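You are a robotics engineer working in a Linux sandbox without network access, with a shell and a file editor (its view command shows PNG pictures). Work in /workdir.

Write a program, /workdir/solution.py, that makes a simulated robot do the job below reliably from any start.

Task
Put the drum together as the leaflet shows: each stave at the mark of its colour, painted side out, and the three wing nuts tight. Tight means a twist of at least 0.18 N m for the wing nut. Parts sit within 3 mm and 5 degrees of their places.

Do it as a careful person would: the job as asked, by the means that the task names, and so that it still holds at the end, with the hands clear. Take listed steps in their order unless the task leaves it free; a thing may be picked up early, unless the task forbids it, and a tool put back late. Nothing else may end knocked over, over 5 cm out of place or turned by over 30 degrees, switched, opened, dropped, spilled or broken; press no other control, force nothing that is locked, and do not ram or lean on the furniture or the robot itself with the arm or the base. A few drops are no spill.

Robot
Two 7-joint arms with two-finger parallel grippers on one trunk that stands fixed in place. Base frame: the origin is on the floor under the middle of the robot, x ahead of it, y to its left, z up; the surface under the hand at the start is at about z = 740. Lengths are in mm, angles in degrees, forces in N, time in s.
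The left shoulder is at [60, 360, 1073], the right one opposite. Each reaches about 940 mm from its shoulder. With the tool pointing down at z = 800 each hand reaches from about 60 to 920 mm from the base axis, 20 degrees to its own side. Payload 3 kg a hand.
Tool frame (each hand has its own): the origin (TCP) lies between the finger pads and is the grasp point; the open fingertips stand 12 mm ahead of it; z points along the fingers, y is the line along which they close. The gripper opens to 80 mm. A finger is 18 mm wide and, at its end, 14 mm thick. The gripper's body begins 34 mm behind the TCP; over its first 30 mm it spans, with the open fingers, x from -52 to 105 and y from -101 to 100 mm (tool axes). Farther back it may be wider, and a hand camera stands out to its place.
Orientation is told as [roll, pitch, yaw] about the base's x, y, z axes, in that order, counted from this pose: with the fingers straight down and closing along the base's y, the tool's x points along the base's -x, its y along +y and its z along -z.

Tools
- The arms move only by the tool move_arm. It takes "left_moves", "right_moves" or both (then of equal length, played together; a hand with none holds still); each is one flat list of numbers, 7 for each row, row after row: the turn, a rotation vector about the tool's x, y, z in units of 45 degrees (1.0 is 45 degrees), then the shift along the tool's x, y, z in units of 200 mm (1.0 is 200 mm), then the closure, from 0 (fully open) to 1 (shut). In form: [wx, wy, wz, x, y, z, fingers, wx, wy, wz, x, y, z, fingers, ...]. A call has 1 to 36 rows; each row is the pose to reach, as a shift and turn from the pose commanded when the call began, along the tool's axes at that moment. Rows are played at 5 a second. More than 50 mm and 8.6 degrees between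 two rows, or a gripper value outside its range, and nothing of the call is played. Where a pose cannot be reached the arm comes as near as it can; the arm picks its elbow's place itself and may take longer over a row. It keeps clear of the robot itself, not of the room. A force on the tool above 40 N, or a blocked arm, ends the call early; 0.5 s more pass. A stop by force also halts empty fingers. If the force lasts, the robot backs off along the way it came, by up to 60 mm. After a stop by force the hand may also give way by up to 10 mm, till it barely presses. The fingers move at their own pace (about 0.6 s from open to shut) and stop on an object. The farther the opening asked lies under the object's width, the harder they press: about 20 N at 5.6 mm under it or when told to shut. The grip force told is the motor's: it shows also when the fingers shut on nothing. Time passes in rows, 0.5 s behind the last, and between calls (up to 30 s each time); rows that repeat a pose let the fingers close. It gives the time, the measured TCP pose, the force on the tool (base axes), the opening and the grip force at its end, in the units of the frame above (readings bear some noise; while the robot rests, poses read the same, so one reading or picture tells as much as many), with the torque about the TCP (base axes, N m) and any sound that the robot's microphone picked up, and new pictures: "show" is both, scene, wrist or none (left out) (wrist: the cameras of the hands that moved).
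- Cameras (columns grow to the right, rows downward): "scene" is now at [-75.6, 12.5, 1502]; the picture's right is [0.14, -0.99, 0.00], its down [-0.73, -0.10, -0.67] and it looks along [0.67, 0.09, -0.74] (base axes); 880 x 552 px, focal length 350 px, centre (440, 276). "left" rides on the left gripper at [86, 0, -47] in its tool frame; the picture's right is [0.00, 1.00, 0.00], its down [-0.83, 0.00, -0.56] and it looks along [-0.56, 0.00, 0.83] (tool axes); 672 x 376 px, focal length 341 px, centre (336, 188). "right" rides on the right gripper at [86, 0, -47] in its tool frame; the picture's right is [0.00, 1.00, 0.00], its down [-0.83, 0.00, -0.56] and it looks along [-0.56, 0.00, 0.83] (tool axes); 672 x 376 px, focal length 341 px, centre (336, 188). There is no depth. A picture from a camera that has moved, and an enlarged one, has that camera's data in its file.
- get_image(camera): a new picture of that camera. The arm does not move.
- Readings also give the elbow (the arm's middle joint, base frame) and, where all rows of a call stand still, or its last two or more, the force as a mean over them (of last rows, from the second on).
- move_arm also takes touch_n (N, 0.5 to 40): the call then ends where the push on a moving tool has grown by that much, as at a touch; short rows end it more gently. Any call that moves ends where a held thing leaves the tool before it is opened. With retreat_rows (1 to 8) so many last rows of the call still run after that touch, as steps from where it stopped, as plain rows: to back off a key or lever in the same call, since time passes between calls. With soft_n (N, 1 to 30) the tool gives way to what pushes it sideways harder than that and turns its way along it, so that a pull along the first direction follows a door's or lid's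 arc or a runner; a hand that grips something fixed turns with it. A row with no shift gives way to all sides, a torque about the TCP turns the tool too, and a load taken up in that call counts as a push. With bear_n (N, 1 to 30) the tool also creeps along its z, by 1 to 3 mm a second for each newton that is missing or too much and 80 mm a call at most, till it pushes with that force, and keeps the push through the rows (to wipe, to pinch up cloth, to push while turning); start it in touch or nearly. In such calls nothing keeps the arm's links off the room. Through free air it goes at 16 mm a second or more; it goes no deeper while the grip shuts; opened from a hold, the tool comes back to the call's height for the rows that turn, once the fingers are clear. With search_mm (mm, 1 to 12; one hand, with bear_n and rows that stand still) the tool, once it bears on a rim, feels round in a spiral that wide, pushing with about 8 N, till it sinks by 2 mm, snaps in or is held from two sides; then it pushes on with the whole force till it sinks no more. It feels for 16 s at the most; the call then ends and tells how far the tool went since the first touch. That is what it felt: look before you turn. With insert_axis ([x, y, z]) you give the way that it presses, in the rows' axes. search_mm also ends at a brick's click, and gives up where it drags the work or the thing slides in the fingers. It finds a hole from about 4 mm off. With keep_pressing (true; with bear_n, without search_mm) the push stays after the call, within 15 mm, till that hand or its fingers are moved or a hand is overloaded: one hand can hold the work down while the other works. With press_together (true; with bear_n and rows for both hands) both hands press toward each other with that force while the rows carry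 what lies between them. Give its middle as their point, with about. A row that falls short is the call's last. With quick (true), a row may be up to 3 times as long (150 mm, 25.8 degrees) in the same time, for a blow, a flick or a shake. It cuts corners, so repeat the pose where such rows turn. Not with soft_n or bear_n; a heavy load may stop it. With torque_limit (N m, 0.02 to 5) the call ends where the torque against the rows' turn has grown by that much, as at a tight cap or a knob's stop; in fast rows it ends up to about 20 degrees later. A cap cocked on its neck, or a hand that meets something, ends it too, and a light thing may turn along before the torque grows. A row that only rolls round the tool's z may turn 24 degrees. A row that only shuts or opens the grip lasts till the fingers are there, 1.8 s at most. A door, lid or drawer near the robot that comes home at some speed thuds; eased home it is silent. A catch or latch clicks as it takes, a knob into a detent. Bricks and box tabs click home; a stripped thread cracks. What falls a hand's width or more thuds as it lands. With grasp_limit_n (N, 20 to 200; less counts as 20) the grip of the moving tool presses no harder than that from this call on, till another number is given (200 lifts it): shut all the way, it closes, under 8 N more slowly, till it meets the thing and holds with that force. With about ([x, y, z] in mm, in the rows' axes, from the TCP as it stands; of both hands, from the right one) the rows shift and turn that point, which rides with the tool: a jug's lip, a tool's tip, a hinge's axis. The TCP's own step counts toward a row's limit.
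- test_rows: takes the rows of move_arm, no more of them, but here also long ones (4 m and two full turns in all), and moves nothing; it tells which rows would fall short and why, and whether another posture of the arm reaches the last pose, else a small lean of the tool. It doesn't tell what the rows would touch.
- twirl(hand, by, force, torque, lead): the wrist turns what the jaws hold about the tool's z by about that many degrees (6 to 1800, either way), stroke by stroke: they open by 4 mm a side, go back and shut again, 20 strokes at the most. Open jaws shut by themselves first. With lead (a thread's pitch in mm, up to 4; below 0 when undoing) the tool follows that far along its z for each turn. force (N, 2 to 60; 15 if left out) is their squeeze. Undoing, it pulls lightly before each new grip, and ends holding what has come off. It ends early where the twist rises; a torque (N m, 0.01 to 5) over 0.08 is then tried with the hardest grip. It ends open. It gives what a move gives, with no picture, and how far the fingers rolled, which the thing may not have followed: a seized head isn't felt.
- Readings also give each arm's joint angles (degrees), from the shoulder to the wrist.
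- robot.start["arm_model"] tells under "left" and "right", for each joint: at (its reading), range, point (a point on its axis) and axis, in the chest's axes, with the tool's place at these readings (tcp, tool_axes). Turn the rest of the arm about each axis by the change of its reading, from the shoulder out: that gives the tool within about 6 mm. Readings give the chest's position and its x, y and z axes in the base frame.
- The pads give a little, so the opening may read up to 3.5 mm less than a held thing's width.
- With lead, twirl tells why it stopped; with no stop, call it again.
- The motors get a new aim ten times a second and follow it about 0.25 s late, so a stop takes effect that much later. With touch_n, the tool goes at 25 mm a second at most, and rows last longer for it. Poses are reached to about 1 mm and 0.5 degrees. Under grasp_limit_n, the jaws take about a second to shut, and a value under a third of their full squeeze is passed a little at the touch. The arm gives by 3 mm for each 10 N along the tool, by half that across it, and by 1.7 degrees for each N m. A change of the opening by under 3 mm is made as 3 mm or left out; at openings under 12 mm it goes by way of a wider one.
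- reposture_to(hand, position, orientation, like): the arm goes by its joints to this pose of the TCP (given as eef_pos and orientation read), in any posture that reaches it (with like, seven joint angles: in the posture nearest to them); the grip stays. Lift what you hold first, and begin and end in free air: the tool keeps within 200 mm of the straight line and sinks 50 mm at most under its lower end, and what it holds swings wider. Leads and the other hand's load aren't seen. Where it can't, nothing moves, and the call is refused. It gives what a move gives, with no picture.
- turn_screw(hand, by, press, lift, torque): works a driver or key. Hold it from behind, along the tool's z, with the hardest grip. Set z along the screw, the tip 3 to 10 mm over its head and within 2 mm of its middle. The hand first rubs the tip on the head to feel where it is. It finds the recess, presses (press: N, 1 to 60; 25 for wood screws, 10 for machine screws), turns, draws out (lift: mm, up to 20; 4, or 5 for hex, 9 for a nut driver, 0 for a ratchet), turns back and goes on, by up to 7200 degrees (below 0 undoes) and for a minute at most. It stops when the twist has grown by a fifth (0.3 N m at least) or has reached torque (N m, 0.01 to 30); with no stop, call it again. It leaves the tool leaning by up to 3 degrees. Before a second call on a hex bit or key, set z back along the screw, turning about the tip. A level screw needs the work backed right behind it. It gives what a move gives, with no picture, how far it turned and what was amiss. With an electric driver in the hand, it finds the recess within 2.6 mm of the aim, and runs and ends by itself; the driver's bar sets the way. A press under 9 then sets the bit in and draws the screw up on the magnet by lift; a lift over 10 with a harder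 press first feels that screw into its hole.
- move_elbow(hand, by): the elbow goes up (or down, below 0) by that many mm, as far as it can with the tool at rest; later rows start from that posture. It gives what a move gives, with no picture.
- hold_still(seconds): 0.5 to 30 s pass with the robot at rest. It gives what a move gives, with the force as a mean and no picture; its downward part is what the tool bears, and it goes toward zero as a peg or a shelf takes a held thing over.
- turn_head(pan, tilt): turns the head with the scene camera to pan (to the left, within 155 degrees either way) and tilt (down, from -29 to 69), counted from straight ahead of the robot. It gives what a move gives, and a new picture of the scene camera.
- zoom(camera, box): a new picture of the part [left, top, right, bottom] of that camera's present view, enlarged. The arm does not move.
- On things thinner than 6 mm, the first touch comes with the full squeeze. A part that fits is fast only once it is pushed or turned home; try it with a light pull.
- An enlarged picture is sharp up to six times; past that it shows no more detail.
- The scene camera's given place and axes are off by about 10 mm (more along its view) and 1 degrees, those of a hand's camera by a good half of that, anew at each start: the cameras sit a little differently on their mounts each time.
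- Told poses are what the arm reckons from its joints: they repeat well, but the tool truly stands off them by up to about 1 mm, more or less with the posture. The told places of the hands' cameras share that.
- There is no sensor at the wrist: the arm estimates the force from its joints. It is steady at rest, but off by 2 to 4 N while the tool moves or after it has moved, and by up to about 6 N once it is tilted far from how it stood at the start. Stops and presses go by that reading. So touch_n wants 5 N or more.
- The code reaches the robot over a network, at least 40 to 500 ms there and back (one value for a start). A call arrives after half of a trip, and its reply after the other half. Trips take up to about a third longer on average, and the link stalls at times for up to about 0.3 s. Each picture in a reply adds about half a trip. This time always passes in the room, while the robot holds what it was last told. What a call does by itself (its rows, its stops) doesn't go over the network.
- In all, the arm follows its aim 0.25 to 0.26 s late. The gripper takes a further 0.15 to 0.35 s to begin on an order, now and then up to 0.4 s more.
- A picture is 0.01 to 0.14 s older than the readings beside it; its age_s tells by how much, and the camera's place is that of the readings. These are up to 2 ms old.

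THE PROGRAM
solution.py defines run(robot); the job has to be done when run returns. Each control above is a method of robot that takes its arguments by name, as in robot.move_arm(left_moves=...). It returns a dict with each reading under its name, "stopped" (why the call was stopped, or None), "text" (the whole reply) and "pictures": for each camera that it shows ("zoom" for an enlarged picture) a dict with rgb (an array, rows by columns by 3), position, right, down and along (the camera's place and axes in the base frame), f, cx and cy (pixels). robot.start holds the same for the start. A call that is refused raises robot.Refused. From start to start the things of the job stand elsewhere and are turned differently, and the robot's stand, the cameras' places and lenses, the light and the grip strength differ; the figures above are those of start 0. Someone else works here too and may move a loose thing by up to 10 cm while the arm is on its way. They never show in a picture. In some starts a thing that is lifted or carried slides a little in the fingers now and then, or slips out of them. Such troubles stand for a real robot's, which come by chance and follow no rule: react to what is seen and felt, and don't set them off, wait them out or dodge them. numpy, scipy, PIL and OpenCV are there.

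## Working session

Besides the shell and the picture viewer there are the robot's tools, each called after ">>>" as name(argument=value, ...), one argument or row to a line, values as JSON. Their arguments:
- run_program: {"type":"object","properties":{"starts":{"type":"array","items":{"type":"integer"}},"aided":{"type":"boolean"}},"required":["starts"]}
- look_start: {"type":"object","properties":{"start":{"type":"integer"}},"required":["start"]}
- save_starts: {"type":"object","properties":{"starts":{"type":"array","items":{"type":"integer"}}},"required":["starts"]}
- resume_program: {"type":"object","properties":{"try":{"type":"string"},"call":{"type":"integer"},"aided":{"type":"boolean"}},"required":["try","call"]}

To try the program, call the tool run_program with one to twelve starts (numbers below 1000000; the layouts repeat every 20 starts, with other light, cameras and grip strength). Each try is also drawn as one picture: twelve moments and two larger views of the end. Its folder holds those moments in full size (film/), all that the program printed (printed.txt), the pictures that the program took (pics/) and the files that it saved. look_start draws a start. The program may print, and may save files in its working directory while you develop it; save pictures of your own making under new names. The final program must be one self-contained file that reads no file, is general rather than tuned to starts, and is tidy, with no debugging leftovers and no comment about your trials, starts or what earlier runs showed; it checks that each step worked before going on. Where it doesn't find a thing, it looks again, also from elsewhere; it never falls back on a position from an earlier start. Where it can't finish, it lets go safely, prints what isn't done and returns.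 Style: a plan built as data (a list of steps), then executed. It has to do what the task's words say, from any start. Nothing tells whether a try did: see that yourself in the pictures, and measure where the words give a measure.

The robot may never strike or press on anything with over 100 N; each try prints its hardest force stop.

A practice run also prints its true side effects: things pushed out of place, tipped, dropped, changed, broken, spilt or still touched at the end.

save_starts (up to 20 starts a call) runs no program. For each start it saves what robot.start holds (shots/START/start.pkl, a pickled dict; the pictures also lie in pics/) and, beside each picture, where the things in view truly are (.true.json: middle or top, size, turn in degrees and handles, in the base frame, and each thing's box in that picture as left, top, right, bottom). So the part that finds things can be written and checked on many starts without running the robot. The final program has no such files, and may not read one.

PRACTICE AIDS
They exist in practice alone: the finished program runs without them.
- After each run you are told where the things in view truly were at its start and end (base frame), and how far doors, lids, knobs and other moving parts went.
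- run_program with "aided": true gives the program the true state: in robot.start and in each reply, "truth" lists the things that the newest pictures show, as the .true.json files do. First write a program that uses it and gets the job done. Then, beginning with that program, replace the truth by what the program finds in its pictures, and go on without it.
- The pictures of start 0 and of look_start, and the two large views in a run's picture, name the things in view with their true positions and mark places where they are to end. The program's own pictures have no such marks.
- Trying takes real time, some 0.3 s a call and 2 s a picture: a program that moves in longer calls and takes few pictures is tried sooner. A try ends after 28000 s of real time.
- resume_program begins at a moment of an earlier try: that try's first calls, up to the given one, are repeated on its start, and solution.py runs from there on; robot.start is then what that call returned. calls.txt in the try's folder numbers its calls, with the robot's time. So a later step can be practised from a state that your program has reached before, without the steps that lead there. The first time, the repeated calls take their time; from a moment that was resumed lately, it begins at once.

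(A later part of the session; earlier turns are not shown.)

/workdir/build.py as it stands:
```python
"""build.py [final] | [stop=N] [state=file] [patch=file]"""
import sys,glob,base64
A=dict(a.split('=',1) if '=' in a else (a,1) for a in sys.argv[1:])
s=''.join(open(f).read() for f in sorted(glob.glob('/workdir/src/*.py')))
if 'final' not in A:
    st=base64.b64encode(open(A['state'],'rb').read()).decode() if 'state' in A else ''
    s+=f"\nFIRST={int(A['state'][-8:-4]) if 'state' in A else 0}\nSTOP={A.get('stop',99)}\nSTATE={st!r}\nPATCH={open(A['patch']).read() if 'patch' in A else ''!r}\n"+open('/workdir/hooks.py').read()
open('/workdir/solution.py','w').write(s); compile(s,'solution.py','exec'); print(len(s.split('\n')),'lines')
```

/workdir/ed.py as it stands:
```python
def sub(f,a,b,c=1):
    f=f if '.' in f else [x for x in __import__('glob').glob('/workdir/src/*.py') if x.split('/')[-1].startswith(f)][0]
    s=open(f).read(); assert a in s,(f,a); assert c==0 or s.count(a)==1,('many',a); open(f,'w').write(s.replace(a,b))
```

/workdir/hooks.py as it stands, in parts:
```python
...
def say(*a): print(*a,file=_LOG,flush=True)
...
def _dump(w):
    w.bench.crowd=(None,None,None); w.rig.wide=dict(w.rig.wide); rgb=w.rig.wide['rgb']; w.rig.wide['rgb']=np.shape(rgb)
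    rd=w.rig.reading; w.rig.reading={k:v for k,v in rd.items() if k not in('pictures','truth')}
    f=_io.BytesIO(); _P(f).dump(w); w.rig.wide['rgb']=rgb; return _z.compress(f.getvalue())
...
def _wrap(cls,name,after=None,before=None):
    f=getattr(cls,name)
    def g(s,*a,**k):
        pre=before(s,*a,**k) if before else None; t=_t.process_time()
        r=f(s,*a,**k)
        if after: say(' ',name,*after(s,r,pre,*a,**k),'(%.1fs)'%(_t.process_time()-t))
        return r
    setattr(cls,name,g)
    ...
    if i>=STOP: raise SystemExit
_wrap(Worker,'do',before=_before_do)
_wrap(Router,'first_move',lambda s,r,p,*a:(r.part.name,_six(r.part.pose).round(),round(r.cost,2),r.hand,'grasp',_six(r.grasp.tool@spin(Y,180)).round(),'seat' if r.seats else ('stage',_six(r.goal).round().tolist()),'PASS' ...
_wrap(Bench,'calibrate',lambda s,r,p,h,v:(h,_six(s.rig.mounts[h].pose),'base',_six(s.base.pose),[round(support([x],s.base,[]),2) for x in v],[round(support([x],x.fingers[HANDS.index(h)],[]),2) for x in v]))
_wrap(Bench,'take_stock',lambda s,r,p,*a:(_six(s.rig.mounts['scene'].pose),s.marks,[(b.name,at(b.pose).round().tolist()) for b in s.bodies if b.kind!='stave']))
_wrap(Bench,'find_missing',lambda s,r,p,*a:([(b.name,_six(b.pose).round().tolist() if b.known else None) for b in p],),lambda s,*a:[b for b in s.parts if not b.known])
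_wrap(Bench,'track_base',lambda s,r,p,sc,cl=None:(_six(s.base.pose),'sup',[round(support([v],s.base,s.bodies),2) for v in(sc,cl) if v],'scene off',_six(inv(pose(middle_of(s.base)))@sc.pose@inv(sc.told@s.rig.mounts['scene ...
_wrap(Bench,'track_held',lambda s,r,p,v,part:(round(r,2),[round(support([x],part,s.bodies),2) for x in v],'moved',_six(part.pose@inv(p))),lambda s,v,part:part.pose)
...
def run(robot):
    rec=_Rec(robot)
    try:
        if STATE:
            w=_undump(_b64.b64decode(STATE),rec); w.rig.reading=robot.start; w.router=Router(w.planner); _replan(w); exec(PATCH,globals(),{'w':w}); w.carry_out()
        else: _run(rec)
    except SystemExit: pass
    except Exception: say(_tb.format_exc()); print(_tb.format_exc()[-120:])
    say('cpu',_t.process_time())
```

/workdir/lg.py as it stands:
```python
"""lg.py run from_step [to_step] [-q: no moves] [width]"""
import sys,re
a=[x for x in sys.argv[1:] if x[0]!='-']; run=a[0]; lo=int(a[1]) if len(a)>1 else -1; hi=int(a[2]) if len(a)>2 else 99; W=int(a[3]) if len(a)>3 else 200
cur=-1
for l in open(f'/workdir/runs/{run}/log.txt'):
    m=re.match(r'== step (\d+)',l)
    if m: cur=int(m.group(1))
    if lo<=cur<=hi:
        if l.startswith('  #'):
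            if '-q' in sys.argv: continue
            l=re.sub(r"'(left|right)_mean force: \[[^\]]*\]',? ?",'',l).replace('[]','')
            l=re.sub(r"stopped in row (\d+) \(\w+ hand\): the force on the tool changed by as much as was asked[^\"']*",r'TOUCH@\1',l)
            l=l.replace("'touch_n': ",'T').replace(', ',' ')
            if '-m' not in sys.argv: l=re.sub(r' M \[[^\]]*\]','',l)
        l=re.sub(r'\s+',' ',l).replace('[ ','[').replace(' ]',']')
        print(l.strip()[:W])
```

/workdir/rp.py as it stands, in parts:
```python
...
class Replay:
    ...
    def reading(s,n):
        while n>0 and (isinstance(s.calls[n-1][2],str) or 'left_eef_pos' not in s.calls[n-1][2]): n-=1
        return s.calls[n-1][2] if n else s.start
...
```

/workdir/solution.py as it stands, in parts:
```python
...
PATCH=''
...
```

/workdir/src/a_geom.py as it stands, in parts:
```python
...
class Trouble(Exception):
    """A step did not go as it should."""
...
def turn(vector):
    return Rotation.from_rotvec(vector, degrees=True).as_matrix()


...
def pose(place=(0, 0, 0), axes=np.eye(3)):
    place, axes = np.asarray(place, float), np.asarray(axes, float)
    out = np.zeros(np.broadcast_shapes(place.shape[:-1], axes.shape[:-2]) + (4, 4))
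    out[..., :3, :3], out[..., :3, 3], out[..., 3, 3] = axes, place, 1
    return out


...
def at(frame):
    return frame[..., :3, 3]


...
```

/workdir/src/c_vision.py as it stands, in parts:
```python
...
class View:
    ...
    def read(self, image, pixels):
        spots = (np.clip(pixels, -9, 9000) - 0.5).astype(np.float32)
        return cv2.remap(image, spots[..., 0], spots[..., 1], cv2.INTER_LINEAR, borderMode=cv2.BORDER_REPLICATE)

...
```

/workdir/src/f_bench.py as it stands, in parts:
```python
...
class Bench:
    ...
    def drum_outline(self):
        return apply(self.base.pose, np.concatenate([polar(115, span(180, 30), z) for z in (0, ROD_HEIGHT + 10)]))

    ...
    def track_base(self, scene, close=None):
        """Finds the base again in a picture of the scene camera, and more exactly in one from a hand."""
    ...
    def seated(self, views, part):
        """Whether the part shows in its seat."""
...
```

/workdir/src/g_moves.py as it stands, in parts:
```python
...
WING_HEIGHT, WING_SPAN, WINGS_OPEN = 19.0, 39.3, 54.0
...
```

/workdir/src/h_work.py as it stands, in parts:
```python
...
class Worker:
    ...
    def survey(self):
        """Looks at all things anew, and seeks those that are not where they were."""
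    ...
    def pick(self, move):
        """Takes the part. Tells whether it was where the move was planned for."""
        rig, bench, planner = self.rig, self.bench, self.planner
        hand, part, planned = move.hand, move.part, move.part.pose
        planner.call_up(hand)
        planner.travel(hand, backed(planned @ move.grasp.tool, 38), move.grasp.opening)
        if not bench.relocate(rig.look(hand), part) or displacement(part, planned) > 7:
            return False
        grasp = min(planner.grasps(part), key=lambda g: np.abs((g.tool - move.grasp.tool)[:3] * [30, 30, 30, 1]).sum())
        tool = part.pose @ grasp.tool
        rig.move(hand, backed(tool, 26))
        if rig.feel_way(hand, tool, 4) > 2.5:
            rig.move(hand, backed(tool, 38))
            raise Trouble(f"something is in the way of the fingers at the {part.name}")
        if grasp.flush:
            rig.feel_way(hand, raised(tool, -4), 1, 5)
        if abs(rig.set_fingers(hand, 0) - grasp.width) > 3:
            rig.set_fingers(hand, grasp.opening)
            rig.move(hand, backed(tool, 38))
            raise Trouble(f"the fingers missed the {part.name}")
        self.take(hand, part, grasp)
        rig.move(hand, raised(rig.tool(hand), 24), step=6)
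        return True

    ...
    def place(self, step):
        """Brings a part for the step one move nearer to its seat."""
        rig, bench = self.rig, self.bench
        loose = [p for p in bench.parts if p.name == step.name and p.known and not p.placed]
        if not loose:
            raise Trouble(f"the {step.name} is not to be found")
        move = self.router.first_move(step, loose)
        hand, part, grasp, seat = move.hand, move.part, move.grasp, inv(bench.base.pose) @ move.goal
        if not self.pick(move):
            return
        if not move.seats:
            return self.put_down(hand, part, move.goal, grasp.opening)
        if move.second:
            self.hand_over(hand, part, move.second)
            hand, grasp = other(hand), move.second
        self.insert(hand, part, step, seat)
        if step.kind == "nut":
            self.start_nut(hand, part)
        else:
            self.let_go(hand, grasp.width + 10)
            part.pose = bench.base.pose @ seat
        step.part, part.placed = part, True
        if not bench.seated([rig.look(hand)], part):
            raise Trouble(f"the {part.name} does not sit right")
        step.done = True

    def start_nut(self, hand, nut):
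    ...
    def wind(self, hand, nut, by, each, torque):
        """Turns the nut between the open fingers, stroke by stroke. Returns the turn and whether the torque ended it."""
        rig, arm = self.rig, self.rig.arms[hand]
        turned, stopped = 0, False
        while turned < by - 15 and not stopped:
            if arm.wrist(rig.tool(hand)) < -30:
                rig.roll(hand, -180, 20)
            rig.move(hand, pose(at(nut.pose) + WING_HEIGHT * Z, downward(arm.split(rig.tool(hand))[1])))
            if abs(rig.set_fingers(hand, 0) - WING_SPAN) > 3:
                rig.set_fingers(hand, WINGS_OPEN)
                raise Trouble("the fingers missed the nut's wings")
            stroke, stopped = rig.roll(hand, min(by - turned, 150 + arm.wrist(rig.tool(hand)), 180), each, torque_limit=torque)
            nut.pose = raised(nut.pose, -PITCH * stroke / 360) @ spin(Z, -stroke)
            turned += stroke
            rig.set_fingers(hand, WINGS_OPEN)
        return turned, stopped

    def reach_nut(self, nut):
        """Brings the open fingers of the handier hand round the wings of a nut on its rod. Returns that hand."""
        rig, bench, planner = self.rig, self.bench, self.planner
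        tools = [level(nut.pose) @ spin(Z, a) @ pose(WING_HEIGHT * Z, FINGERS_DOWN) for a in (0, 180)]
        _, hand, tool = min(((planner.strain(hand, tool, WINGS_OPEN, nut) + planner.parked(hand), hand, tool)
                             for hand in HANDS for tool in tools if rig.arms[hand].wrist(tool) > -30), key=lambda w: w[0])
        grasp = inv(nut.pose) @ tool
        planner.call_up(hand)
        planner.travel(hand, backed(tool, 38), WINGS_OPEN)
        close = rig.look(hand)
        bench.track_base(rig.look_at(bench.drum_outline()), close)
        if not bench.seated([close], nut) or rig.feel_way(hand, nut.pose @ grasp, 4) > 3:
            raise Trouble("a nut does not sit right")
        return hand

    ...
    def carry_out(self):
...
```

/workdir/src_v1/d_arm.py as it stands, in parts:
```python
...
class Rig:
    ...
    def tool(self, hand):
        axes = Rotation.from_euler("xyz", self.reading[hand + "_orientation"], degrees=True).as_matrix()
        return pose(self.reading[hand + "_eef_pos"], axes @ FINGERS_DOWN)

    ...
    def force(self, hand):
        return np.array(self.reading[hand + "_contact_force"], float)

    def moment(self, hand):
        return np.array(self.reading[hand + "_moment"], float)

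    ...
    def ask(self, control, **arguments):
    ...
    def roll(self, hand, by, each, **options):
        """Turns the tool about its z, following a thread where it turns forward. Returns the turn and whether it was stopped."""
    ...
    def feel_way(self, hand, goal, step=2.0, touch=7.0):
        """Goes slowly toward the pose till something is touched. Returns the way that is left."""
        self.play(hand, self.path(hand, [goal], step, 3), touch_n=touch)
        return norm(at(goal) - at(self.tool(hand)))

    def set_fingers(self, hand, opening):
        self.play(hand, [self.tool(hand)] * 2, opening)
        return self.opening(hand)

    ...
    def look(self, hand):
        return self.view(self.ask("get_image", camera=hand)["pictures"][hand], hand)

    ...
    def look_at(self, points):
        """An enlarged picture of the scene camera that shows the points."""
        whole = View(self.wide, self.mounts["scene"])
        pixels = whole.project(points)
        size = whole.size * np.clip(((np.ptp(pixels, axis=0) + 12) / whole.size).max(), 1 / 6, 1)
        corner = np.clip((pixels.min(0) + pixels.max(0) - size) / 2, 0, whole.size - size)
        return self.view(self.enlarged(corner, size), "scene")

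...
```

View /workdir/runs/028_start1/film.png

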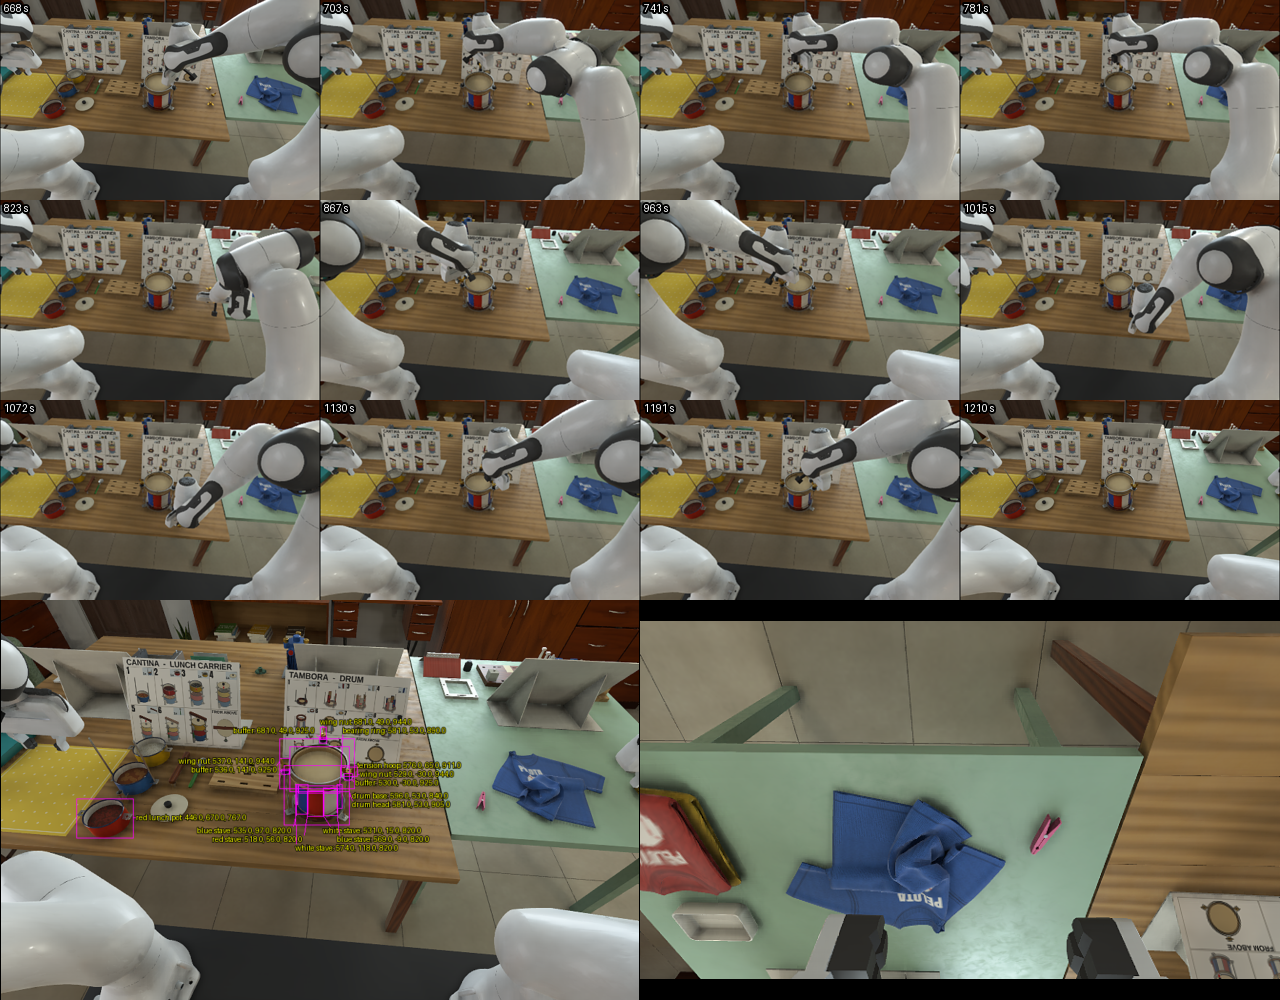

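```bash
cd /workdir && python lg.py 028_start1 17 99 150 -m | tail -62 | head -56
```

```text
track_base [585.83 57.3 739.95 -0.02 -0. -2.15] sup [0.69, 0.35] scene off [0.15 1.06 -0.1 0.03 -0.01 -0.06] (0.3s)
track_held 0.76 [0.82, 0.54] moved [0.41 0.1 0.24 0.28 0.15 0.31] (0.4s)
# 632 r 3 t 1090.2 [532.2 -26.2 960.9] [0.6 -1.1 -167.0] F [1.7 0.3 -0.6] M [0.28 0.15 -0.02] w 39.0 42.8
# 633 r 4 t 1091.6 [532.4 -26.4 961.6] [0.2 -1.3 -166.6] F [-0.2 0.1 0.1] M [0.1 -0.15 -0.14] w 39.0 42.7
# 634 r 7 {T7.0} t 1093.7 [532.0 -26.6 955.3] [0.1 -1.3 -166.6] F [-0.4 -0.2 0.5] M [0.23 0.07 0.0] w 39.0 42.5 ["TOUCH@7's line as far along as the t
# 635 r 3 {T9} t 1095.1 [532.0 -26.6 955.3] [0.1 -1.3 -166.6] F [-0.2 -0.2 0.8] M [0.22 0.08 0.0] w 39.0 42.8 ["TOUCH@3's line as far along as the too
# 636 r 21 {'bear_n': 5} t 1099.9 [531.9 -26.7 954.3] [-0.6 0.4 -56.7] F [-3.0 -1.6 4.5] M [0.31 -0.25 0.02] w 39.0 43.2
# 637 r 2 t 1101.9 [531.9 -26.7 954.3] [-0.5 0.4 -56.7] F [0.1 1.1 0.2] M [0.01 -0.11 0.0] w 54.0 0.0
# 638 r 9 t 1104.2 [532.7 -27.3 951.7] [1.4 -0.6 123.5] F [1.3 -1.1 -0.1] M [0.19 0.15 -0.07] w 54.0 0.0
# 639 r 2 t 1105.2 [530.3 -24.6 954.8] [0.1 0.2 123.2] F [1.0 -0.9 -0.4] M [0.25 0.09 -0.22] w 54.0 0.1
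# 640 r 2 t 1107.1 [530.5 -24.5 954.8] [0.1 0.3 123.3] F [0.5 -0.6 0.1] M [0.15 0.18 -0.01] w 39.0 42.7
# 641 r 15 {'torque_limit': 0.45} t 1110.7 [530.2 -28.0 955.4] [-0.3 -0.4 -56.8] F [-2.2 -7.3 4.4] M [-0.04 0.21 -0.08] w 39.0 43.3
# 642 r 2 t 1112.9 [529.7 -28.9 954.2] [-0.1 -0.3 -57.0] F [0.7 -0.7 1.2] M [0.15 0.18 0.14] w 54.0 0.1
# 643 r 9 t 1115.3 [530.7 -24.8 955.0] [-0.4 0.3 123.6] F [0.8 -0.1 0.4] M [0.18 0.05 0.03] w 54.0 0.0
# 644 r 2 t 1116.3 [531.0 -25.9 954.4] [0.1 0.0 123.3] F [1.2 -0.5 0.1] M [0.11 0.11 -0.05] w 54.0 0.1
# 645 r 2 t 1118.3 [530.0 -26.4 954.3] [0.3 0.0 123.3] F [-2.9 -3.6 1.4] M [0.2 -0.01 0.09] w 39.0 43.1
# 646 r 15 {'torque_limit': 0.45} t 1121.9 [529.8 -26.8 953.4] [-0.6 -0.1 -56.7] F [-5.6 -2.3 3.8] M [0.02 0.22 0.13] w 39.0 42.9
# 647 r 2 t 1124.1 [529.4 -27.3 953.2] [-0.4 -0.1 -56.7] F [1.1 0.4 1.4] M [0.02 0.11 -0.27] w 54.0 0.0
# 648 r 9 t 1126.5 [530.4 -25.1 953.5] [0.2 0.3 123.6] F [0.4 -0.5 0.0] M [0.2 0.02 0.0] w 54.0 0.1
# 649 r 2 t 1127.5 [531.9 -26.3 954.6] [-0.1 -0.2 123.2] F [0.7 -0.1 0.2] M [0.04 0.18 -0.04] w 54.0 0.1
# 650 r 2 t 1129.5 [530.9 -27.1 954.7] [0.1 -0.1 123.2] F [-2.4 -2.6 0.4] M [-0.08 0.22 0.1] w 39.0 43.0
# 651 r 15 {'torque_limit': 0.45} t 1133.2 [531.6 -28.9 953.6] [-0.5 0.2 -56.8] F [-0.2 -6.4 1.9] M [0.01 0.06 0.05] w 39.0 43.0
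# 652 r 2 t 1135.4 [531.2 -29.5 953.2] [-0.3 0.4 -56.9] F [0.8 0.9 1.7] M [-0.01 0.1 0.14] w 54.0 0.0
# 653 r 9 t 1137.8 [531.6 -26.5 952.9] [0.1 0.0 123.7] F [0.3 0.1 0.0] M [0.09 -0.02 -0.03] w 54.0 0.1
# 654 r 2 t 1138.8 [530.5 -25.6 954.1] [0.1 -0.1 123.2] F [1.0 0.8 0.4] M [0.11 0.01 0.06] w 54.0 0.1
# 655 r 2 t 1140.6 [529.8 -26.1 954.2] [0.1 -0.4 123.2] F [-1.8 -2.8 1.7] M [0.24 0.15 0.07] w 39.0 43.1
# 656 r 15 {'torque_limit': 0.45} t 1144.2 [531.0 -28.0 954.8] [-0.7 0.0 -56.8] F [-1.3 -8.3 3.2] M [-0.11 0.3 0.1] w 39.0 42.5
# 657 r 2 t 1146.5 [531.2 -28.1 954.8] [-0.6 0.0 -56.9] F [0.5 0.7 -1.5] M [0.02 0.11 -0.1] w 54.0 0.1
# 658 r 9 t 1148.8 [530.6 -25.4 953.1] [-0.2 -0.2 123.7] F [0.7 -0.7 -0.7] M [0.14 -0.05 -0.06] w 54.0 0.2
# 659 r 2 t 1149.8 [531.4 -25.5 953.8] [-0.2 -0.2 123.2] F [0.7 -0.3 -0.2] M [0.03 0.17 0.05] w 54.0 0.1
# 660 r 2 t 1151.7 [530.0 -26.5 953.0] [0.1 -0.3 123.3] F [-2.9 0.0 0.3] M [-0.03 0.05 -0.04] w 39.0 43.3
# 661 r 15 {'torque_limit': 0.45} t 1155.2 [530.1 -26.6 952.5] [-0.7 -0.2 -56.4] F [-3.2 -1.6 0.7] M [-0.12 0.24 -0.18] w 39.0 42.6
# 662 r 2 t 1157.4 [530.1 -27.6 952.2] [-0.4 -0.1 -56.5] F [-0.5 -0.2 0.4] M [0.31 -0.11 0.03] w 54.0 0.0
# 663 r 9 t 1159.7 [531.6 -25.5 953.3] [0.3 -0.1 123.7] F [-0.3 0.1 0.0] M [0.31 -0.04 -0.25] w 54.0 0.2
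# 664 r 2 t 1160.7 [530.4 -25.5 953.0] [-0.1 0.1 123.3] F [1.1 -0.3 0.4] M [0.36 0.0 0.13] w 54.0 0.2
# 665 r 2 t 1162.6 [529.3 -26.6 952.8] [0.1 0.1 123.4] F [-1.9 -0.9 0.4] M [0.25 0.16 -0.14] w 39.0 42.2
# 666 r 15 {'torque_limit': 0.45} t 1167.4 [531.0 -29.0 952.5] [-0.7 -0.4 -56.7] F [-0.2 -7.2 1.1] M [-0.13 0.48 -0.05] w 39.0 43.5
# 667 r 2 t 1169.9 [530.2 -29.7 951.9] [-0.4 -0.2 -56.7] F [0.5 -1.1 0.7] M [0.34 0.15 -0.14] w 54.0 0.0
# 668 r 9 t 1172.2 [530.3 -25.4 952.6] [0.0 -0.1 123.7] F [-0.1 -0.1 0.0] M [0.15 0.03 -0.16] w 54.0 0.0
# 669 r 2 t 1173.2 [531.7 -26.7 951.3] [0.0 -0.2 123.1] F [-0.1 -0.3 0.2] M [0.08 -0.09 -0.04] w 54.0 0.1
# 670 r 2 t 1175.1 [530.5 -26.7 951.3] [0.0 -0.1 123.1] F [-2.2 -2.3 -0.1] M [0.17 0.04 0.02] w 39.2 42.8
# 671 r 15 {'torque_limit': 0.45} t 1178.8 [529.9 -27.8 950.2] [-0.4 -0.3 -56.7] F [-2.0 -3.4 0.6] M [0.03 0.27 -0.01] w 39.0 43.0
# 672 r 2 t 1180.1 [531.3 -26.4 951.3] [0.3 -0.1 -56.7] F [0.7 -0.6 1.2] M [0.19 0.13 -0.07] w 54.0 0.1
# 673 r 9 t 1182.5 [531.4 -26.1 951.2] [0.0 0.0 123.6] F [1.0 -0.3 0.1] M [0.21 0.14 -0.01] w 54.0 0.0
# 674 r 2 t 1183.5 [531.5 -26.3 950.9] [0.1 0.0 123.1] F [1.4 0.3 0.3] M [0.04 0.19 -0.02] w 54.0 0.1
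# 675 r 2 t 1185.3 [528.9 -26.4 952.3] [0.4 0.2 123.1] F [-5.8 -4.5 3.0] M [0.13 0.3 0.01] w 39.0 43.0
# 676 r 15 {'torque_limit': 0.45} t 1188.9 [531.1 -29.1 952.1] [-0.6 -0.3 -56.7] F [-2.6 -8.6 4.4] M [-0.18 0.24 0.07] w 39.0 42.9
# 677 r 2 t 1191.2 [530.5 -30.1 951.4] [-0.4 -0.1 -56.7] F [0.1 0.3 -0.5] M [0.04 -0.1 -0.09] w 54.0 0.0
# 678 r 9 t 1193.5 [530.6 -25.7 951.1] [-0.2 0.3 123.5] F [-0.5 0.4 0.1] M [0.14 -0.06 -0.09] w 54.0 0.1
# 679 r 2 t 1194.5 [531.1 -25.6 951.2] [0.3 0.0 123.4] F [0.8 -0.9 0.3] M [0.27 0.12 0.03] w 54.0 0.1
# 680 r 2 t 1196.4 [529.6 -26.0 951.4] [0.5 -0.1 123.4] F [-6.2 -3.1 2.1] M [0.16 -0.11 0.07] w 39.0 43.2
# 681 r 11 {'torque_limit': 0.45} t 1199.2 [531.3 -28.5 950.0] [-0.6 0.2 2.0] F [-1.5 -6.4 0.6] M [-0.23 -0.07 -0.08] w 39.0 42.7
# 682 r 2 t 1201.9 [530.8 -29.6 949.3] [-0.2 0.0 2.0] F [1.9 -0.3 -0.2] M [0.16 0.15 -0.04] w 54.0 0.0
wind right (1560.7860748685362, 12, 0.45) (1560.9038654220747, False) [530.99 -25.63 931.74 -0. 0. -177.98] (0.2s)
wind right (-0.11779055353849799, 12, 0.45) (0, False) [530.99 -25.63 931.74 -0. 0. -177.98] (0.0s)
wind right (-0.11779055353849799, 12, 0.45) (0, False) [530.99 -25.63 931.74 -0. 0. -177.98] (0.0s)
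```

```bash
cd /workdir && cat ed.py && python - <<'EOF'
from ed import sub
sub('h_','''        if not bench.seated([rig.look(hand)], part):
            raise Trouble(f"the {part.name} does not sit right")
        step.done = True
''','''        self.check_seat(hand, part)
        step.done = True

    def check_seat(self, hand, part):
        close = self.rig.look(hand)
        if part.kind == "nut" or not self.bench.seated([close], part):
            self.bench.track_base(self.rig.look_at(self.bench.drum_outline()), close)
            if not self.bench.seated([close], part):
                raise Trouble(f"the {part.name} does not sit right")
''')
sub('h_','''            turned += stroke
            rig.set_fingers(hand, WINGS_OPEN)
''','''            turned += stroke
            rig.set_fingers(hand, WINGS_OPEN)
            nut.pose = pose((at(rig.tool(hand)) - at(nut.pose)) * [0.35, 0.35, 0]) @ nut.pose
''')
sub('h_','''        close = rig.look(hand)
        bench.track_base(rig.look_at(bench.drum_outline()), close)
        if not bench.seated([close], nut) or rig.feel_way(hand, nut.pose @ grasp, 4) > 3:
            raise Trouble("a nut does not sit right")
''','''        self.check_seat(hand, nut)
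        if rig.feel_way(hand, nut.pose @ grasp, 4) > 3:
            raise Trouble("something is in the way of the fingers at a nut")
''')
sub('h_','''        rig, bench, planner = self.rig, self.bench, self.planner
        tools = [level''','''        rig, planner = self.rig, self.planner
        tools = [level''')
s=open('hooks.py').read()
s=s.replace("_wrap(Worker,'do',before=_before_do)\n","""_wrap(Worker,'do',before=_before_do)
def _before_survey(s):
    n=getattr(s.rig.robot,'n',0); say('== survey call',n,'t',s.rig.reading['clock'])
    if not globals().get('OFFLINE'): s.surveying=True; open('state_99_%04d.bin'%n,'wb').write(_dump(s)); s.surveying=False
_wrap(Worker,'survey',before=_before_survey)
""")
s=s.replace("exec(PATCH,globals(),{'w':w}); w.carry_out()","exec(PATCH,globals(),{'w':w}); getattr(w,'surveying',False) and w.survey(); w.carry_out()")
open('hooks.py','w').write(s)
EOF
cat > patch.py <<'EOF'
st=w.plan[17]; nut=[p for p in w.bench.parts if p.kind=='nut' and not p.placed][0]
nut.pose=pose([529.7,-29.8,931.7],turn(-177*Z)); nut.placed=True; st.part=nut; st.done=True
w.bench.track_base(w.rig.look_at(w.bench.drum_outline())); nut.pose=pose([529.7,-29.8,931.7],turn(-177*Z))
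w.rig.closure={'left':0.0,'right':1-54/80}
EOF
python lg.py 028_start1 17 99 150 | tail -8; ls runs/028_start1; cp runs/028_start1/state_17_0585.bin /tmp/state_17_0684.bin; python build.py state=/tmp/state_17_0684.bin patch=patch.py
```

```text
def sub(f,a,b,c=1):
    f=f if '.' in f else [x for x in __import__('glob').glob('/workdir/src/*.py') if x.split('/')[-1].startswith(f)][0]
    s=open(f).read(); assert a in s,(f,a); assert c==0 or s.count(a)==1,('many',a); open(f,'w').write(s.replace(a,b))
wind right (-0.11779055353849799, 12, 0.45) (0, False) [530.99 -25.63 931.74 -0. 0. -177.98] (0.0s)
wind right (-0.11779055353849799, 12, 0.45) (0, False) [530.99 -25.63 931.74 -0. 0. -177.98] (0.0s)
# 683 r 5 t 1203.5 [531.5 -26.0 989.0] [0.3 0.1 2.0] F [1.3 -0.4 -1.3] w 54.0 0.1
spot nut 0.78 at [529.66 -29.78 931.34] moved [-1.33 -4.15 -0.4] [-0.02 -0.02 0.94] (0.2s)
!! TROUBLE the nut does not sit right
# 685 r 20 t 1208.5 [379.9 -600.2 1101.8] [-0.2 -0.1 -0.1] F [1.3 0.3 0.1] w 54.0 0.1
track_base [583.29 52.36 739.95 -0.02 -0. -2.65] sup [0.74] scene off [-0. 0. 0. -0. 0. 0.] (1.8s)
cpu 43.112466496
calls.pkl
calls.txt
film
film.png
log.txt
pics
printed.txt
solution.py
state_15_0430.bin
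state_16_0499.bin
state_17_0585.bin
1891 lines
```

>>> resume_program(
  try="runs/028_start1",
  call=684,
)

```text
start 1: the program ran to its end; ended at 1526 s after 152 calls; force stops 0; side effects: none; picture: runs/029_start1/film.png
truly, at the start (base frame, mm): drum base middle [598.0, 55.0, 840.0], turned -90.0 degrees; red stave middle [635.0, 384.0, 814.0], turned -92.0 degrees; white stave middle [678.0, 305.0, 814.0], turned -92.0 degrees; blue stave middle [721.0, 225.0, 814.0], turned -92.0 degrees; red stave middle [675.0, 227.0, 814.0], turned -92.0 degrees; white stave middle [727.0, 381.0, 814.0], turned -92.0 degrees; blue stave middle [632.0, 306.0, 814.0], turned -92.0 degrees; red stave middle [724.0, 303.0, 814.0], turned -92.0 degrees; white stave middle [629.0, 228.0, 814.0], turned -92.0 degrees; blue stave middle [681.0, 383.0, 814.0], turned -92.0 degrees; bearing ring middle [477.0, -169.0, 750.0], turned 93.0 degrees; drum head middle [675.0, -150.0, 751.0], turned -90.0 degrees; tension hoop middle [483.0, 324.0, 748.0], turned -90.0 degrees; buffer middle [482.0, -291.0, 746.0], turned -161.0 degrees; buffer middle [401.0, -306.0, 746.0], turned -173.0 degrees; buffer middle [523.0, -333.0, 746.0], turned 19.0 degrees
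truly, at the end (base frame, mm): drum base middle [596.0, 52.0, 840.0], turned -93.0 degrees; red stave middle [618.0, 107.0, 820.0], turned 146.0 degrees; white stave middle [531.0, 15.0, 820.0], turned -53.0 degrees; blue stave middle [536.0, 98.0, 820.0], turned -134.0 degrees; blue stave middle [568.0, -9.0, 820.0], turned -13.0 degrees; red stave middle [518.0, 57.0, 820.0], turned -93.0 degrees; white stave middle [575.0, 117.0, 820.0], turned -174.0 degrees; bearing ring middle [581.0, 52.0, 889.0], turned 39.0 degrees; drum head middle [581.0, 53.0, 905.0], turned -100.0 degrees; tension hoop middle [576.0, 65.0, 911.0], turned 27.0 degrees; buffer middle [528.0, -29.0, 925.0], turned -150.0 degrees; buffer middle [681.0, 48.0, 925.0], turned -136.0 degrees; buffer middle [537.0, 141.0, 925.0], turned 142.0 degrees; wing nut middle [538.0, 142.0, 943.0], turned 76.0 degrees; wing nut middle [681.0, 47.0, 943.0], turned 51.0 degrees; wing nut middle [528.0, -29.0, 942.0], turned 137.0 degrees
```

```bash
cd /workdir; python lg.py 029_start1 -1 99 170 -m | grep -E "wind|torque|TROUBLE|cpu|track_base|spot" | cut -c1-190 | head -90
```

```text
(no output)
```

```bash
cd /workdir && ls runs/029_start1; wc runs/029_start1/log.txt; head -c 1500 runs/029_start1/log.txt; grep -c . runs/029_start1/calls.txt
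```

```text
calls.pkl
calls.txt
film
film.png
log.txt
pics
printed.txt
solution.py
state_18_0685.bin
  167  4269 24512 runs/029_start1/log.txt
  track_base [584.3   53.68 740.04  -0.    -0.    -1.44] sup [0.5] scene off [-0.  0. -0. -0.  0.  0.] (0.2s)
== step 18 nuts call 685 t 1203.6
  # 686 r 14  t 1207.8 [684.5, 50.6, 987.9] [-0.2, 0.2, 86.0] F [1.2, 0.8, 0.0] M [-0.03, 0.17, -0.09] w 54.0 0.1 
  track_base [582.59  53.35 740.01  -0.    -0.02  -2.53] sup [0.72, 0.66] scene off [-0.47  0.96 -0.1   0.02 -0.01  0.1 ] (0.4s)
  spot nut 0.72 at [681.24  49.49 931.48] moved [-0.96  1.39 -0.28] [-0.07 -0.12  0.73] (0.1s)
  # 689 r 10 {'touch_n': 7.0} t 1211.1 [681.0, 49.2, 951.1] [0.4, -0.2, 86.0] F [0.0, -0.6, -0.6] M [0.16, -0.07, 0.0] w 54.0 0.0 
  # 690 r 2  t 1212.1 [680.9, 50.1, 951.2] [-0.2, 0.2, 86.0] F [0.4, -1.0, 0.8] M [0.23, -0.12, -0.1] w 54.0 0.0 
  # 691 r 2  t 1214.0 [681.0, 50.0, 951.1] [-0.2, 0.2, 86.0] F [0.6, -1.4, 0.8] M [0.25, -0.11, -0.09] w 39.0 42.4 ['left_mean force: [-0.21, -1.53, -1.4]', 'right_mean force: [0.84, -1.1, 0.79]']
  # 692 r 36 {'torque_limit': 0.36} t 1222.9 [681.9, 49.0, 950.9] [-0.2, -0.2, -21.1] F [3.2, -2.1, 0.0] M [0.19, 0.06, -0.15] w 39.0 42.6 
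  # 693 r 2  t 1224.1 [681.5, 49.8, 950.9] [-0.2, -0.2, -21.1] F [0.4, -0.3, -1.2] M [0.08, -0.11, 0.09] w 54.0 0.0 ['left_mean force: [-0.15, -1.77, -1.38]', 'right_mean force: [0.54, -0.96, -0.65]']
  # 694 r 9  t 1226.5 [681.5, 50.0, 950.1] [0.1, 0.4, 159.3] F [0.6, 0.3, 1.0] M [0.07, 0.1, 0.05] w 54.0 0.1 
  # 695 r 2  t 1227.4 [680.5, 49.4, 951.1] [-0.1, -0.3, 159.0] F [0.5, -0.4, 0.5] M [0.21, -0.04, 0.03] w 54.0 0.0 
  # 696836
```

```bash
cd /workdir && python lg.py 029_start1 18 99 230 -m | grep -E "wind|torque|TROUBLE|cpu|spot" | sed 's/{.torque_limit.: 0.36}//' | cut -c1-200 | head -90
```

```text
spot nut 0.72 at [681.24 49.49 931.48] moved [-0.96 1.39 -0.28] [-0.07 -0.12 0.73] (0.1s)
# 692 r 36  t 1222.9 [681.9 49.0 950.9] [-0.2 -0.2 -21.1] F [3.2 -2.1 0.0] M [0.19 0.06 -0.15] w 39.0 42.6
# 697 r 25  t 1234.9 [681.0 49.8 950.8] [0.0 -0.1 85.7] F [0.0 0.1 -0.4] M [-0.02 0.08 -0.02] w 39.0 42.8
wind right (180, 3, 0.36) (180.40020645960266, False) [681.21 49.67 931.26 0. 0. 85.33] (0.1s)
spot nut 0.7 at [536.04 141.73 931.44] moved [-2.56 -0.96 -0.45] [-0.08 -0.31 0.99] (0.1s)
# 706 r 36  t 1255.1 [536.3 141.3 950.4] [0.0 -0.1 27.2] F [2.4 -1.0 0.3] M [0.16 0.21 -0.08] w 39.0 43.0
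# 711 r 24  t 1267.1 [536.8 140.6 949.9] [0.0 0.0 135.6] F [0.2 -3.1 -0.5] M [0.04 -0.05 0.0] w 39.0 43.3
wind right (180, 3, 0.36) (180.0994186519675, False) [536.26 141.76 931.4 -0. -0. 135.16] (0.0s)
spot nut 0.73 at [528.48 -29.97 931.54] moved [2.02 -0.93 -0.17] [0.15 -0.13 1.22] (0.1s)
# 720 r 36  t 1290.0 [528.6 -29.8 950.8] [-0.1 -0.3 75.2] F [0.5 -0.1 1.4] M [0.08 -0.06 -0.02] w 39.0 42.5
# 724 r 25  t 1299.3 [528.7 -29.9 950.6] [-0.1 -0.3 2.9] F [3.5 0.1 -0.2] M [0.19 0.06 -0.17] w 39.0 43.5
wind right (180, 3, 0.36) (180.2986789912215, False) [528.64 -29.91 931.21 0. -0. 2.67] (0.0s)
spot nut 0.7 at [680.86 49.82 931.1] moved [-0.05 -0.13 -0.21] [0.08 -0.02 0.25] (0.1s)
# 733 r 36  t 1321.0 [681.7 48.8 950.7] [0.0 -0.1 -21.5] F [3.5 -0.6 -0.4] M [-0.02 0.02 0.03] w 39.0 43.0
# 738 r 25  t 1333.6 [680.9 48.6 949.0] [-0.1 0.1 85.7] F [0.6 -3.4 0.1] M [0.1 0.2 -0.02] w 39.0 43.0
wind right (180, 3, 0.36) (180.0994371122457, False) [681.06 49.68 930.81 -0. -0. -94.54] (0.0s)
spot nut 0.71 at [536.13 141.46 930.92] moved [-0.08 -0.45 -0.47] [-0.05 -0.2 -0.15] (0.2s)
# 747 r 36  t 1353.2 [536.2 141.8 950.3] [-0.2 0.1 27.0] F [-0.7 -0.4 -0.6] M [0.14 0.02 0.06] w 39.0 43.1
# 752 r 25  t 1362.8 [535.2 141.7 950.1] [-0.3 0.2 -173.4] F [0.1 0.2 0.1] M [0.18 0.0 -0.09] w 39.0 42.8 ['stopped in row 9 (right hand): the torque grew by the amount asked; the commanded pose is no
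wind right (180, 3, 0.36) (128.09946113875912, True) [535.88 141.62 931.04 -0. -0. 6.9] (0.0s)
spot nut 0.71 at [528.18 -29.29 931.1] moved [-0.71 1.19 -0.08] [-0.05 0. 0.18] (0.1s)
# 761 r 36  t 1381.7 [528.4 -29.5 949.4] [0.2 0.1 75.1] F [1.4 0.4 -0.3] M [-0.05 0.41 -0.12] w 39.0 43.3
# 765 r 25  t 1391.4 [528.2 -29.3 950.1] [0.1 0.4 2.8] F [-0.4 -1.2 -0.4] M [0.49 0.26 -0.01] w 39.0 43.1
wind right (180, 3, 0.36) (180.09971987270404, False) [528.18 -29.31 930.68 0. 0. -177.39] (0.0s)
spot nut 0.71 at [680.76 49.58 930.7] moved [-0.3 0.1 -0.11] [0.04 0.06 0.3] (0.1s)
# 774 r 36  t 1413.1 [681.4 48.9 949.5] [0.0 0.0 0.7] F [1.9 -0.3 -0.3] M [0.05 0.03 -0.22] w 39.0 43.3 ['stopped in row 30 (right hand): the torque grew by the amount asked; the commanded pose is now
wind right (180, 3, 0.36) (84.90003090708784, True) [680.99 49.38 930.58 0. -0. -179.39] (0.0s)
spot nut 0.7 at [536.68 141.58 930.6] moved [1.46 -1.42 -0.45] [-0.31 0.02 0.49] (0.1s)
# 784 r 36  t 1432.0 [536.9 141.9 950.1] [0.1 0.0 168.0] F [0.4 -0.9 -1.1] M [0.06 0.24 -0.22] w 39.0 43.0 ['stopped in row 7 (right hand): the torque grew by the amount asked; the commanded pose is n
wind right (180, 3, 0.36) (19.29984453278368, True) [536.76 141.69 931. -0. -0. -12.08] (0.0s)
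spot nut 0.73 at [528.14 -29.08 930.51] moved [0.35 0.12 -0.19] [0.27 -0.05 0.06] (0.1s)
# 793 r 36  t 1452.7 [528.1 -29.3 949.2] [0.1 0.1 75.0] F [0.4 -1.8 1.0] M [0.29 -0.08 -0.03] w 39.0 43.0
# 797 r 25  t 1460.6 [527.8 -29.1 949.5] [-0.3 -0.2 49.0] F [-1.2 -1.7 1.4] M [0.29 0.03 -0.07] w 39.0 42.8 ['stopped in row 10 (right hand): the torque grew by the amount asked; the commanded pose is
wind right (180, 3, 0.36) (132.80020276436525, True) [528.01 -29.13 930.33 0. -0. 49.75] (0.0s)
spot nut 0.6 at [680.43 48.49 930.49] moved [-0.43 -0.25 -0.12] [0.07 0.07 -0.18] (0.1s)
# 806 r 36  t 1479.9 [681.1 47.4 949.4] [-0.3 -0.1 141.4] F [1.8 1.2 0.4] M [-0.03 0.14 -0.25] w 39.0 42.5 ['stopped in row 14 (right hand): the torque grew by the amount asked; the commanded pose is 
wind right (180, 3, 0.36) (39.198653102828075, True) [680.66 48.08 930.5 0. -0. 141.26] (0.0s)
spot nut 0.75 at [537.74 141.97 930.6] moved [-1.17 1.15 -0.38] [0.13 0.03 0.34] (0.1s)
# 815 r 36  t 1492.1 [538.1 141.6 950.5] [-0.1 0.2 166.5] F [-0.3 -1.8 0.8] M [0.31 0.01 -0.36] w 39.0 42.9 ['stopped in row 2 (right hand): the torque grew by the amount asked; the commanded pose is 
wind right (180, 3, 0.36) (1.2999839816730088, True) [537.87 141.81 930.98 0. 0. -13.68] (0.0s)
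spot nut 0.75 at [527.95 -29.75 930.14] moved [0.66 -0.75 -0.19] [0.2 -0.14 0.41] (0.1s)
# 824 r 36  t 1504.6 [527.0 -29.9 949.4] [0.0 0.1 -133.3] F [-0.7 -1.2 0.6] M [0.07 -0.01 -0.27] w 39.0 43.1 ['stopped in row 3 (right hand): the torque grew by the amount asked; the commanded pose is
wind right (180, 3, 0.36) (2.9000132396103737, True) [527.62 -29.8 930.32 0. -0. 46.71] (0.0s)
spot nut 0.67 at [680.47 47.53 930.45] moved [-0.12 0.92 -0.12] [-0.16 -0.19 0.71] (0.1s)
# 833 r 36  t 1518.0 [680.6 47.7 949.8] [0.0 -0.1 140.7] F [0.4 0.0 0.2] M [0.16 -0.17 -0.19] w 39.0 42.8 ['stopped in row 2 (right hand): the torque grew by the amount asked; the commanded pose is no
wind right (180, 3, 0.36) (0.8999986291092199, True) [680.52 47.56 930.56 -0. 0. 140.59] (0.0s)
cpu 11.219375453
```

```bash
cd /workdir && cat > patch.py <<'EOF'
import numpy as np
rig=w.rig; h='right'; rig.closure[h]=1.0
def mean(n=8):
    M=[]
    for _ in range(n):
        rig.ask('hold_still',seconds=0.5); M.append(np.r_[rig.moment(h),rig.force(h)])
    return np.mean(M,0).round(2),np.std(M,0).round(2)[2]
say('rest',rig.reading[h+'_orientation'],mean())
for k in range(22):
    rig.roll(h,3 if k<10 else 8,1.5 if k<10 else 2)
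    say('EXP',k,rig.reading[h+'_eef_pos'],rig.reading[h+'_orientation'],mean(5),rig.reading.get('sound'))
rig.set_fingers(h,54); say('open',mean())
raise SystemExit
EOF
python lg.py 029_start1 18 99 130 | tail -9;  cp runs/029_start1/state_18_0685.bin /tmp/state_18_0832.bin; python build.py state=/tmp/state_18_0832.bin patch=patch.py; sed -i "s/exec(PATCH,globals(),{'w':w})/exec(PATCH,dict(globals(),w=w))/" hooks.py;  python build.py state=/tmp/state_18_0832.bin patch=patch.py
```

```text
# 830 r 10 {T7.0} t 1514.2 [680.4 47.0 949.8] [0.1 0.1 141.6] F [0.1 -1.2 0.0] w 54.0 0.0
# 831 r 2 t 1515.2 [680.7 47.9 949.8] [0.1 0.1 141.6] F [0.2 -1.8 -1.3] w 54.0 0.2
# 832 r 2 t 1517.0 [680.6 47.7 949.8] [0.0 -0.1 141.6] F [0.6 -2.6 0.3] w 39.0 42.7
# 833 r 36 {'torque_limit': 0.36} t 1518.0 [680.6 47.7 949.8] [0.0 -0.1 140.7] F [0.4 0.0 0.2] w 39.0 42.8 ['stopped in row 2 (rig
# 834 r 2 t 1519.3 [680.6 47.6 949.7] [0.0 -0.1 141.2] F [0.3 -0.7 0.1] w 54.0 0.1
wind right (180, 3, 0.36) (0.8999986291092199, True) [680.52 47.56 930.56 -0. 0. 140.59] (0.0s)
# 835 r 5 t 1520.9 [680.2 47.7 988.0] [0.0 -0.1 141.2] F [1.7 -0.8 0.2] w 54.0 0.1
# 836 r 23 t 1526.2 [378.1 -598.8 1099.9] [-0.1 0.0 -0.3] F [0.8 -1.2 0.7] w 54.0 0.1
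cpu 11.219375453
1891 lines
1891 lines
```

>>> resume_program(
  try="runs/029_start1",
  call=832,
)

```text
start 1: the program ran to its end; ended at 1682 s after 149 calls; force stops 0; side effects: none; picture: runs/030_start1/film.png
truly, at the start (base frame, mm): drum base middle [598.0, 55.0, 840.0], turned -90.0 degrees; red stave middle [635.0, 384.0, 814.0], turned -92.0 degrees; white stave middle [678.0, 305.0, 814.0], turned -92.0 degrees; blue stave middle [721.0, 225.0, 814.0], turned -92.0 degrees; red stave middle [675.0, 227.0, 814.0], turned -92.0 degrees; white stave middle [727.0, 381.0, 814.0], turned -92.0 degrees; blue stave middle [632.0, 306.0, 814.0], turned -92.0 degrees; red stave middle [724.0, 303.0, 814.0], turned -92.0 degrees; white stave middle [629.0, 228.0, 814.0], turned -92.0 degrees; blue stave middle [681.0, 383.0, 814.0], turned -92.0 degrees; bearing ring middle [477.0, -169.0, 750.0], turned 93.0 degrees; drum head middle [675.0, -150.0, 751.0], turned -90.0 degrees; tension hoop middle [483.0, 324.0, 748.0], turned -90.0 degrees; buffer middle [482.0, -291.0, 746.0], turned -161.0 degrees; buffer middle [401.0, -306.0, 746.0], turned -173.0 degrees; buffer middle [523.0, -333.0, 746.0], turned 19.0 degrees
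truly, at the end (base frame, mm): drum base middle [595.0, 50.0, 840.0], turned -96.0 degrees; white stave middle [528.0, 15.0, 820.0], turned -56.0 degrees; blue stave middle [536.0, 98.0, 820.0], turned -136.0 degrees; blue stave middle [564.0, -10.0, 820.0], turned -16.0 degrees; red stave middle [517.0, 58.0, 820.0], turned -96.0 degrees; bearing ring middle [580.0, 51.0, 889.0], turned 37.0 degrees; drum head middle [580.0, 51.0, 905.0], turned -102.0 degrees; tension hoop middle [575.0, 64.0, 911.0], turned 25.0 degrees; buffer middle [524.0, -29.0, 925.0], turned -153.0 degrees; buffer middle [679.0, 42.0, 925.0], turned -139.0 degrees; buffer middle [539.0, 141.0, 925.0], turned 139.0 degrees; wing nut middle [540.0, 142.0, 943.0], turned 74.0 degrees; wing nut middle [680.0, 42.0, 943.0], turned 33.0 degrees; wing nut middle [523.0, -29.0, 942.0], turned 135.0 degrees; leaflet middle [882.0, -10.0, 873.0], turned -92.0 degrees; stave board middle [679.0, 305.0, 750.0], turned -92.0 degrees
```

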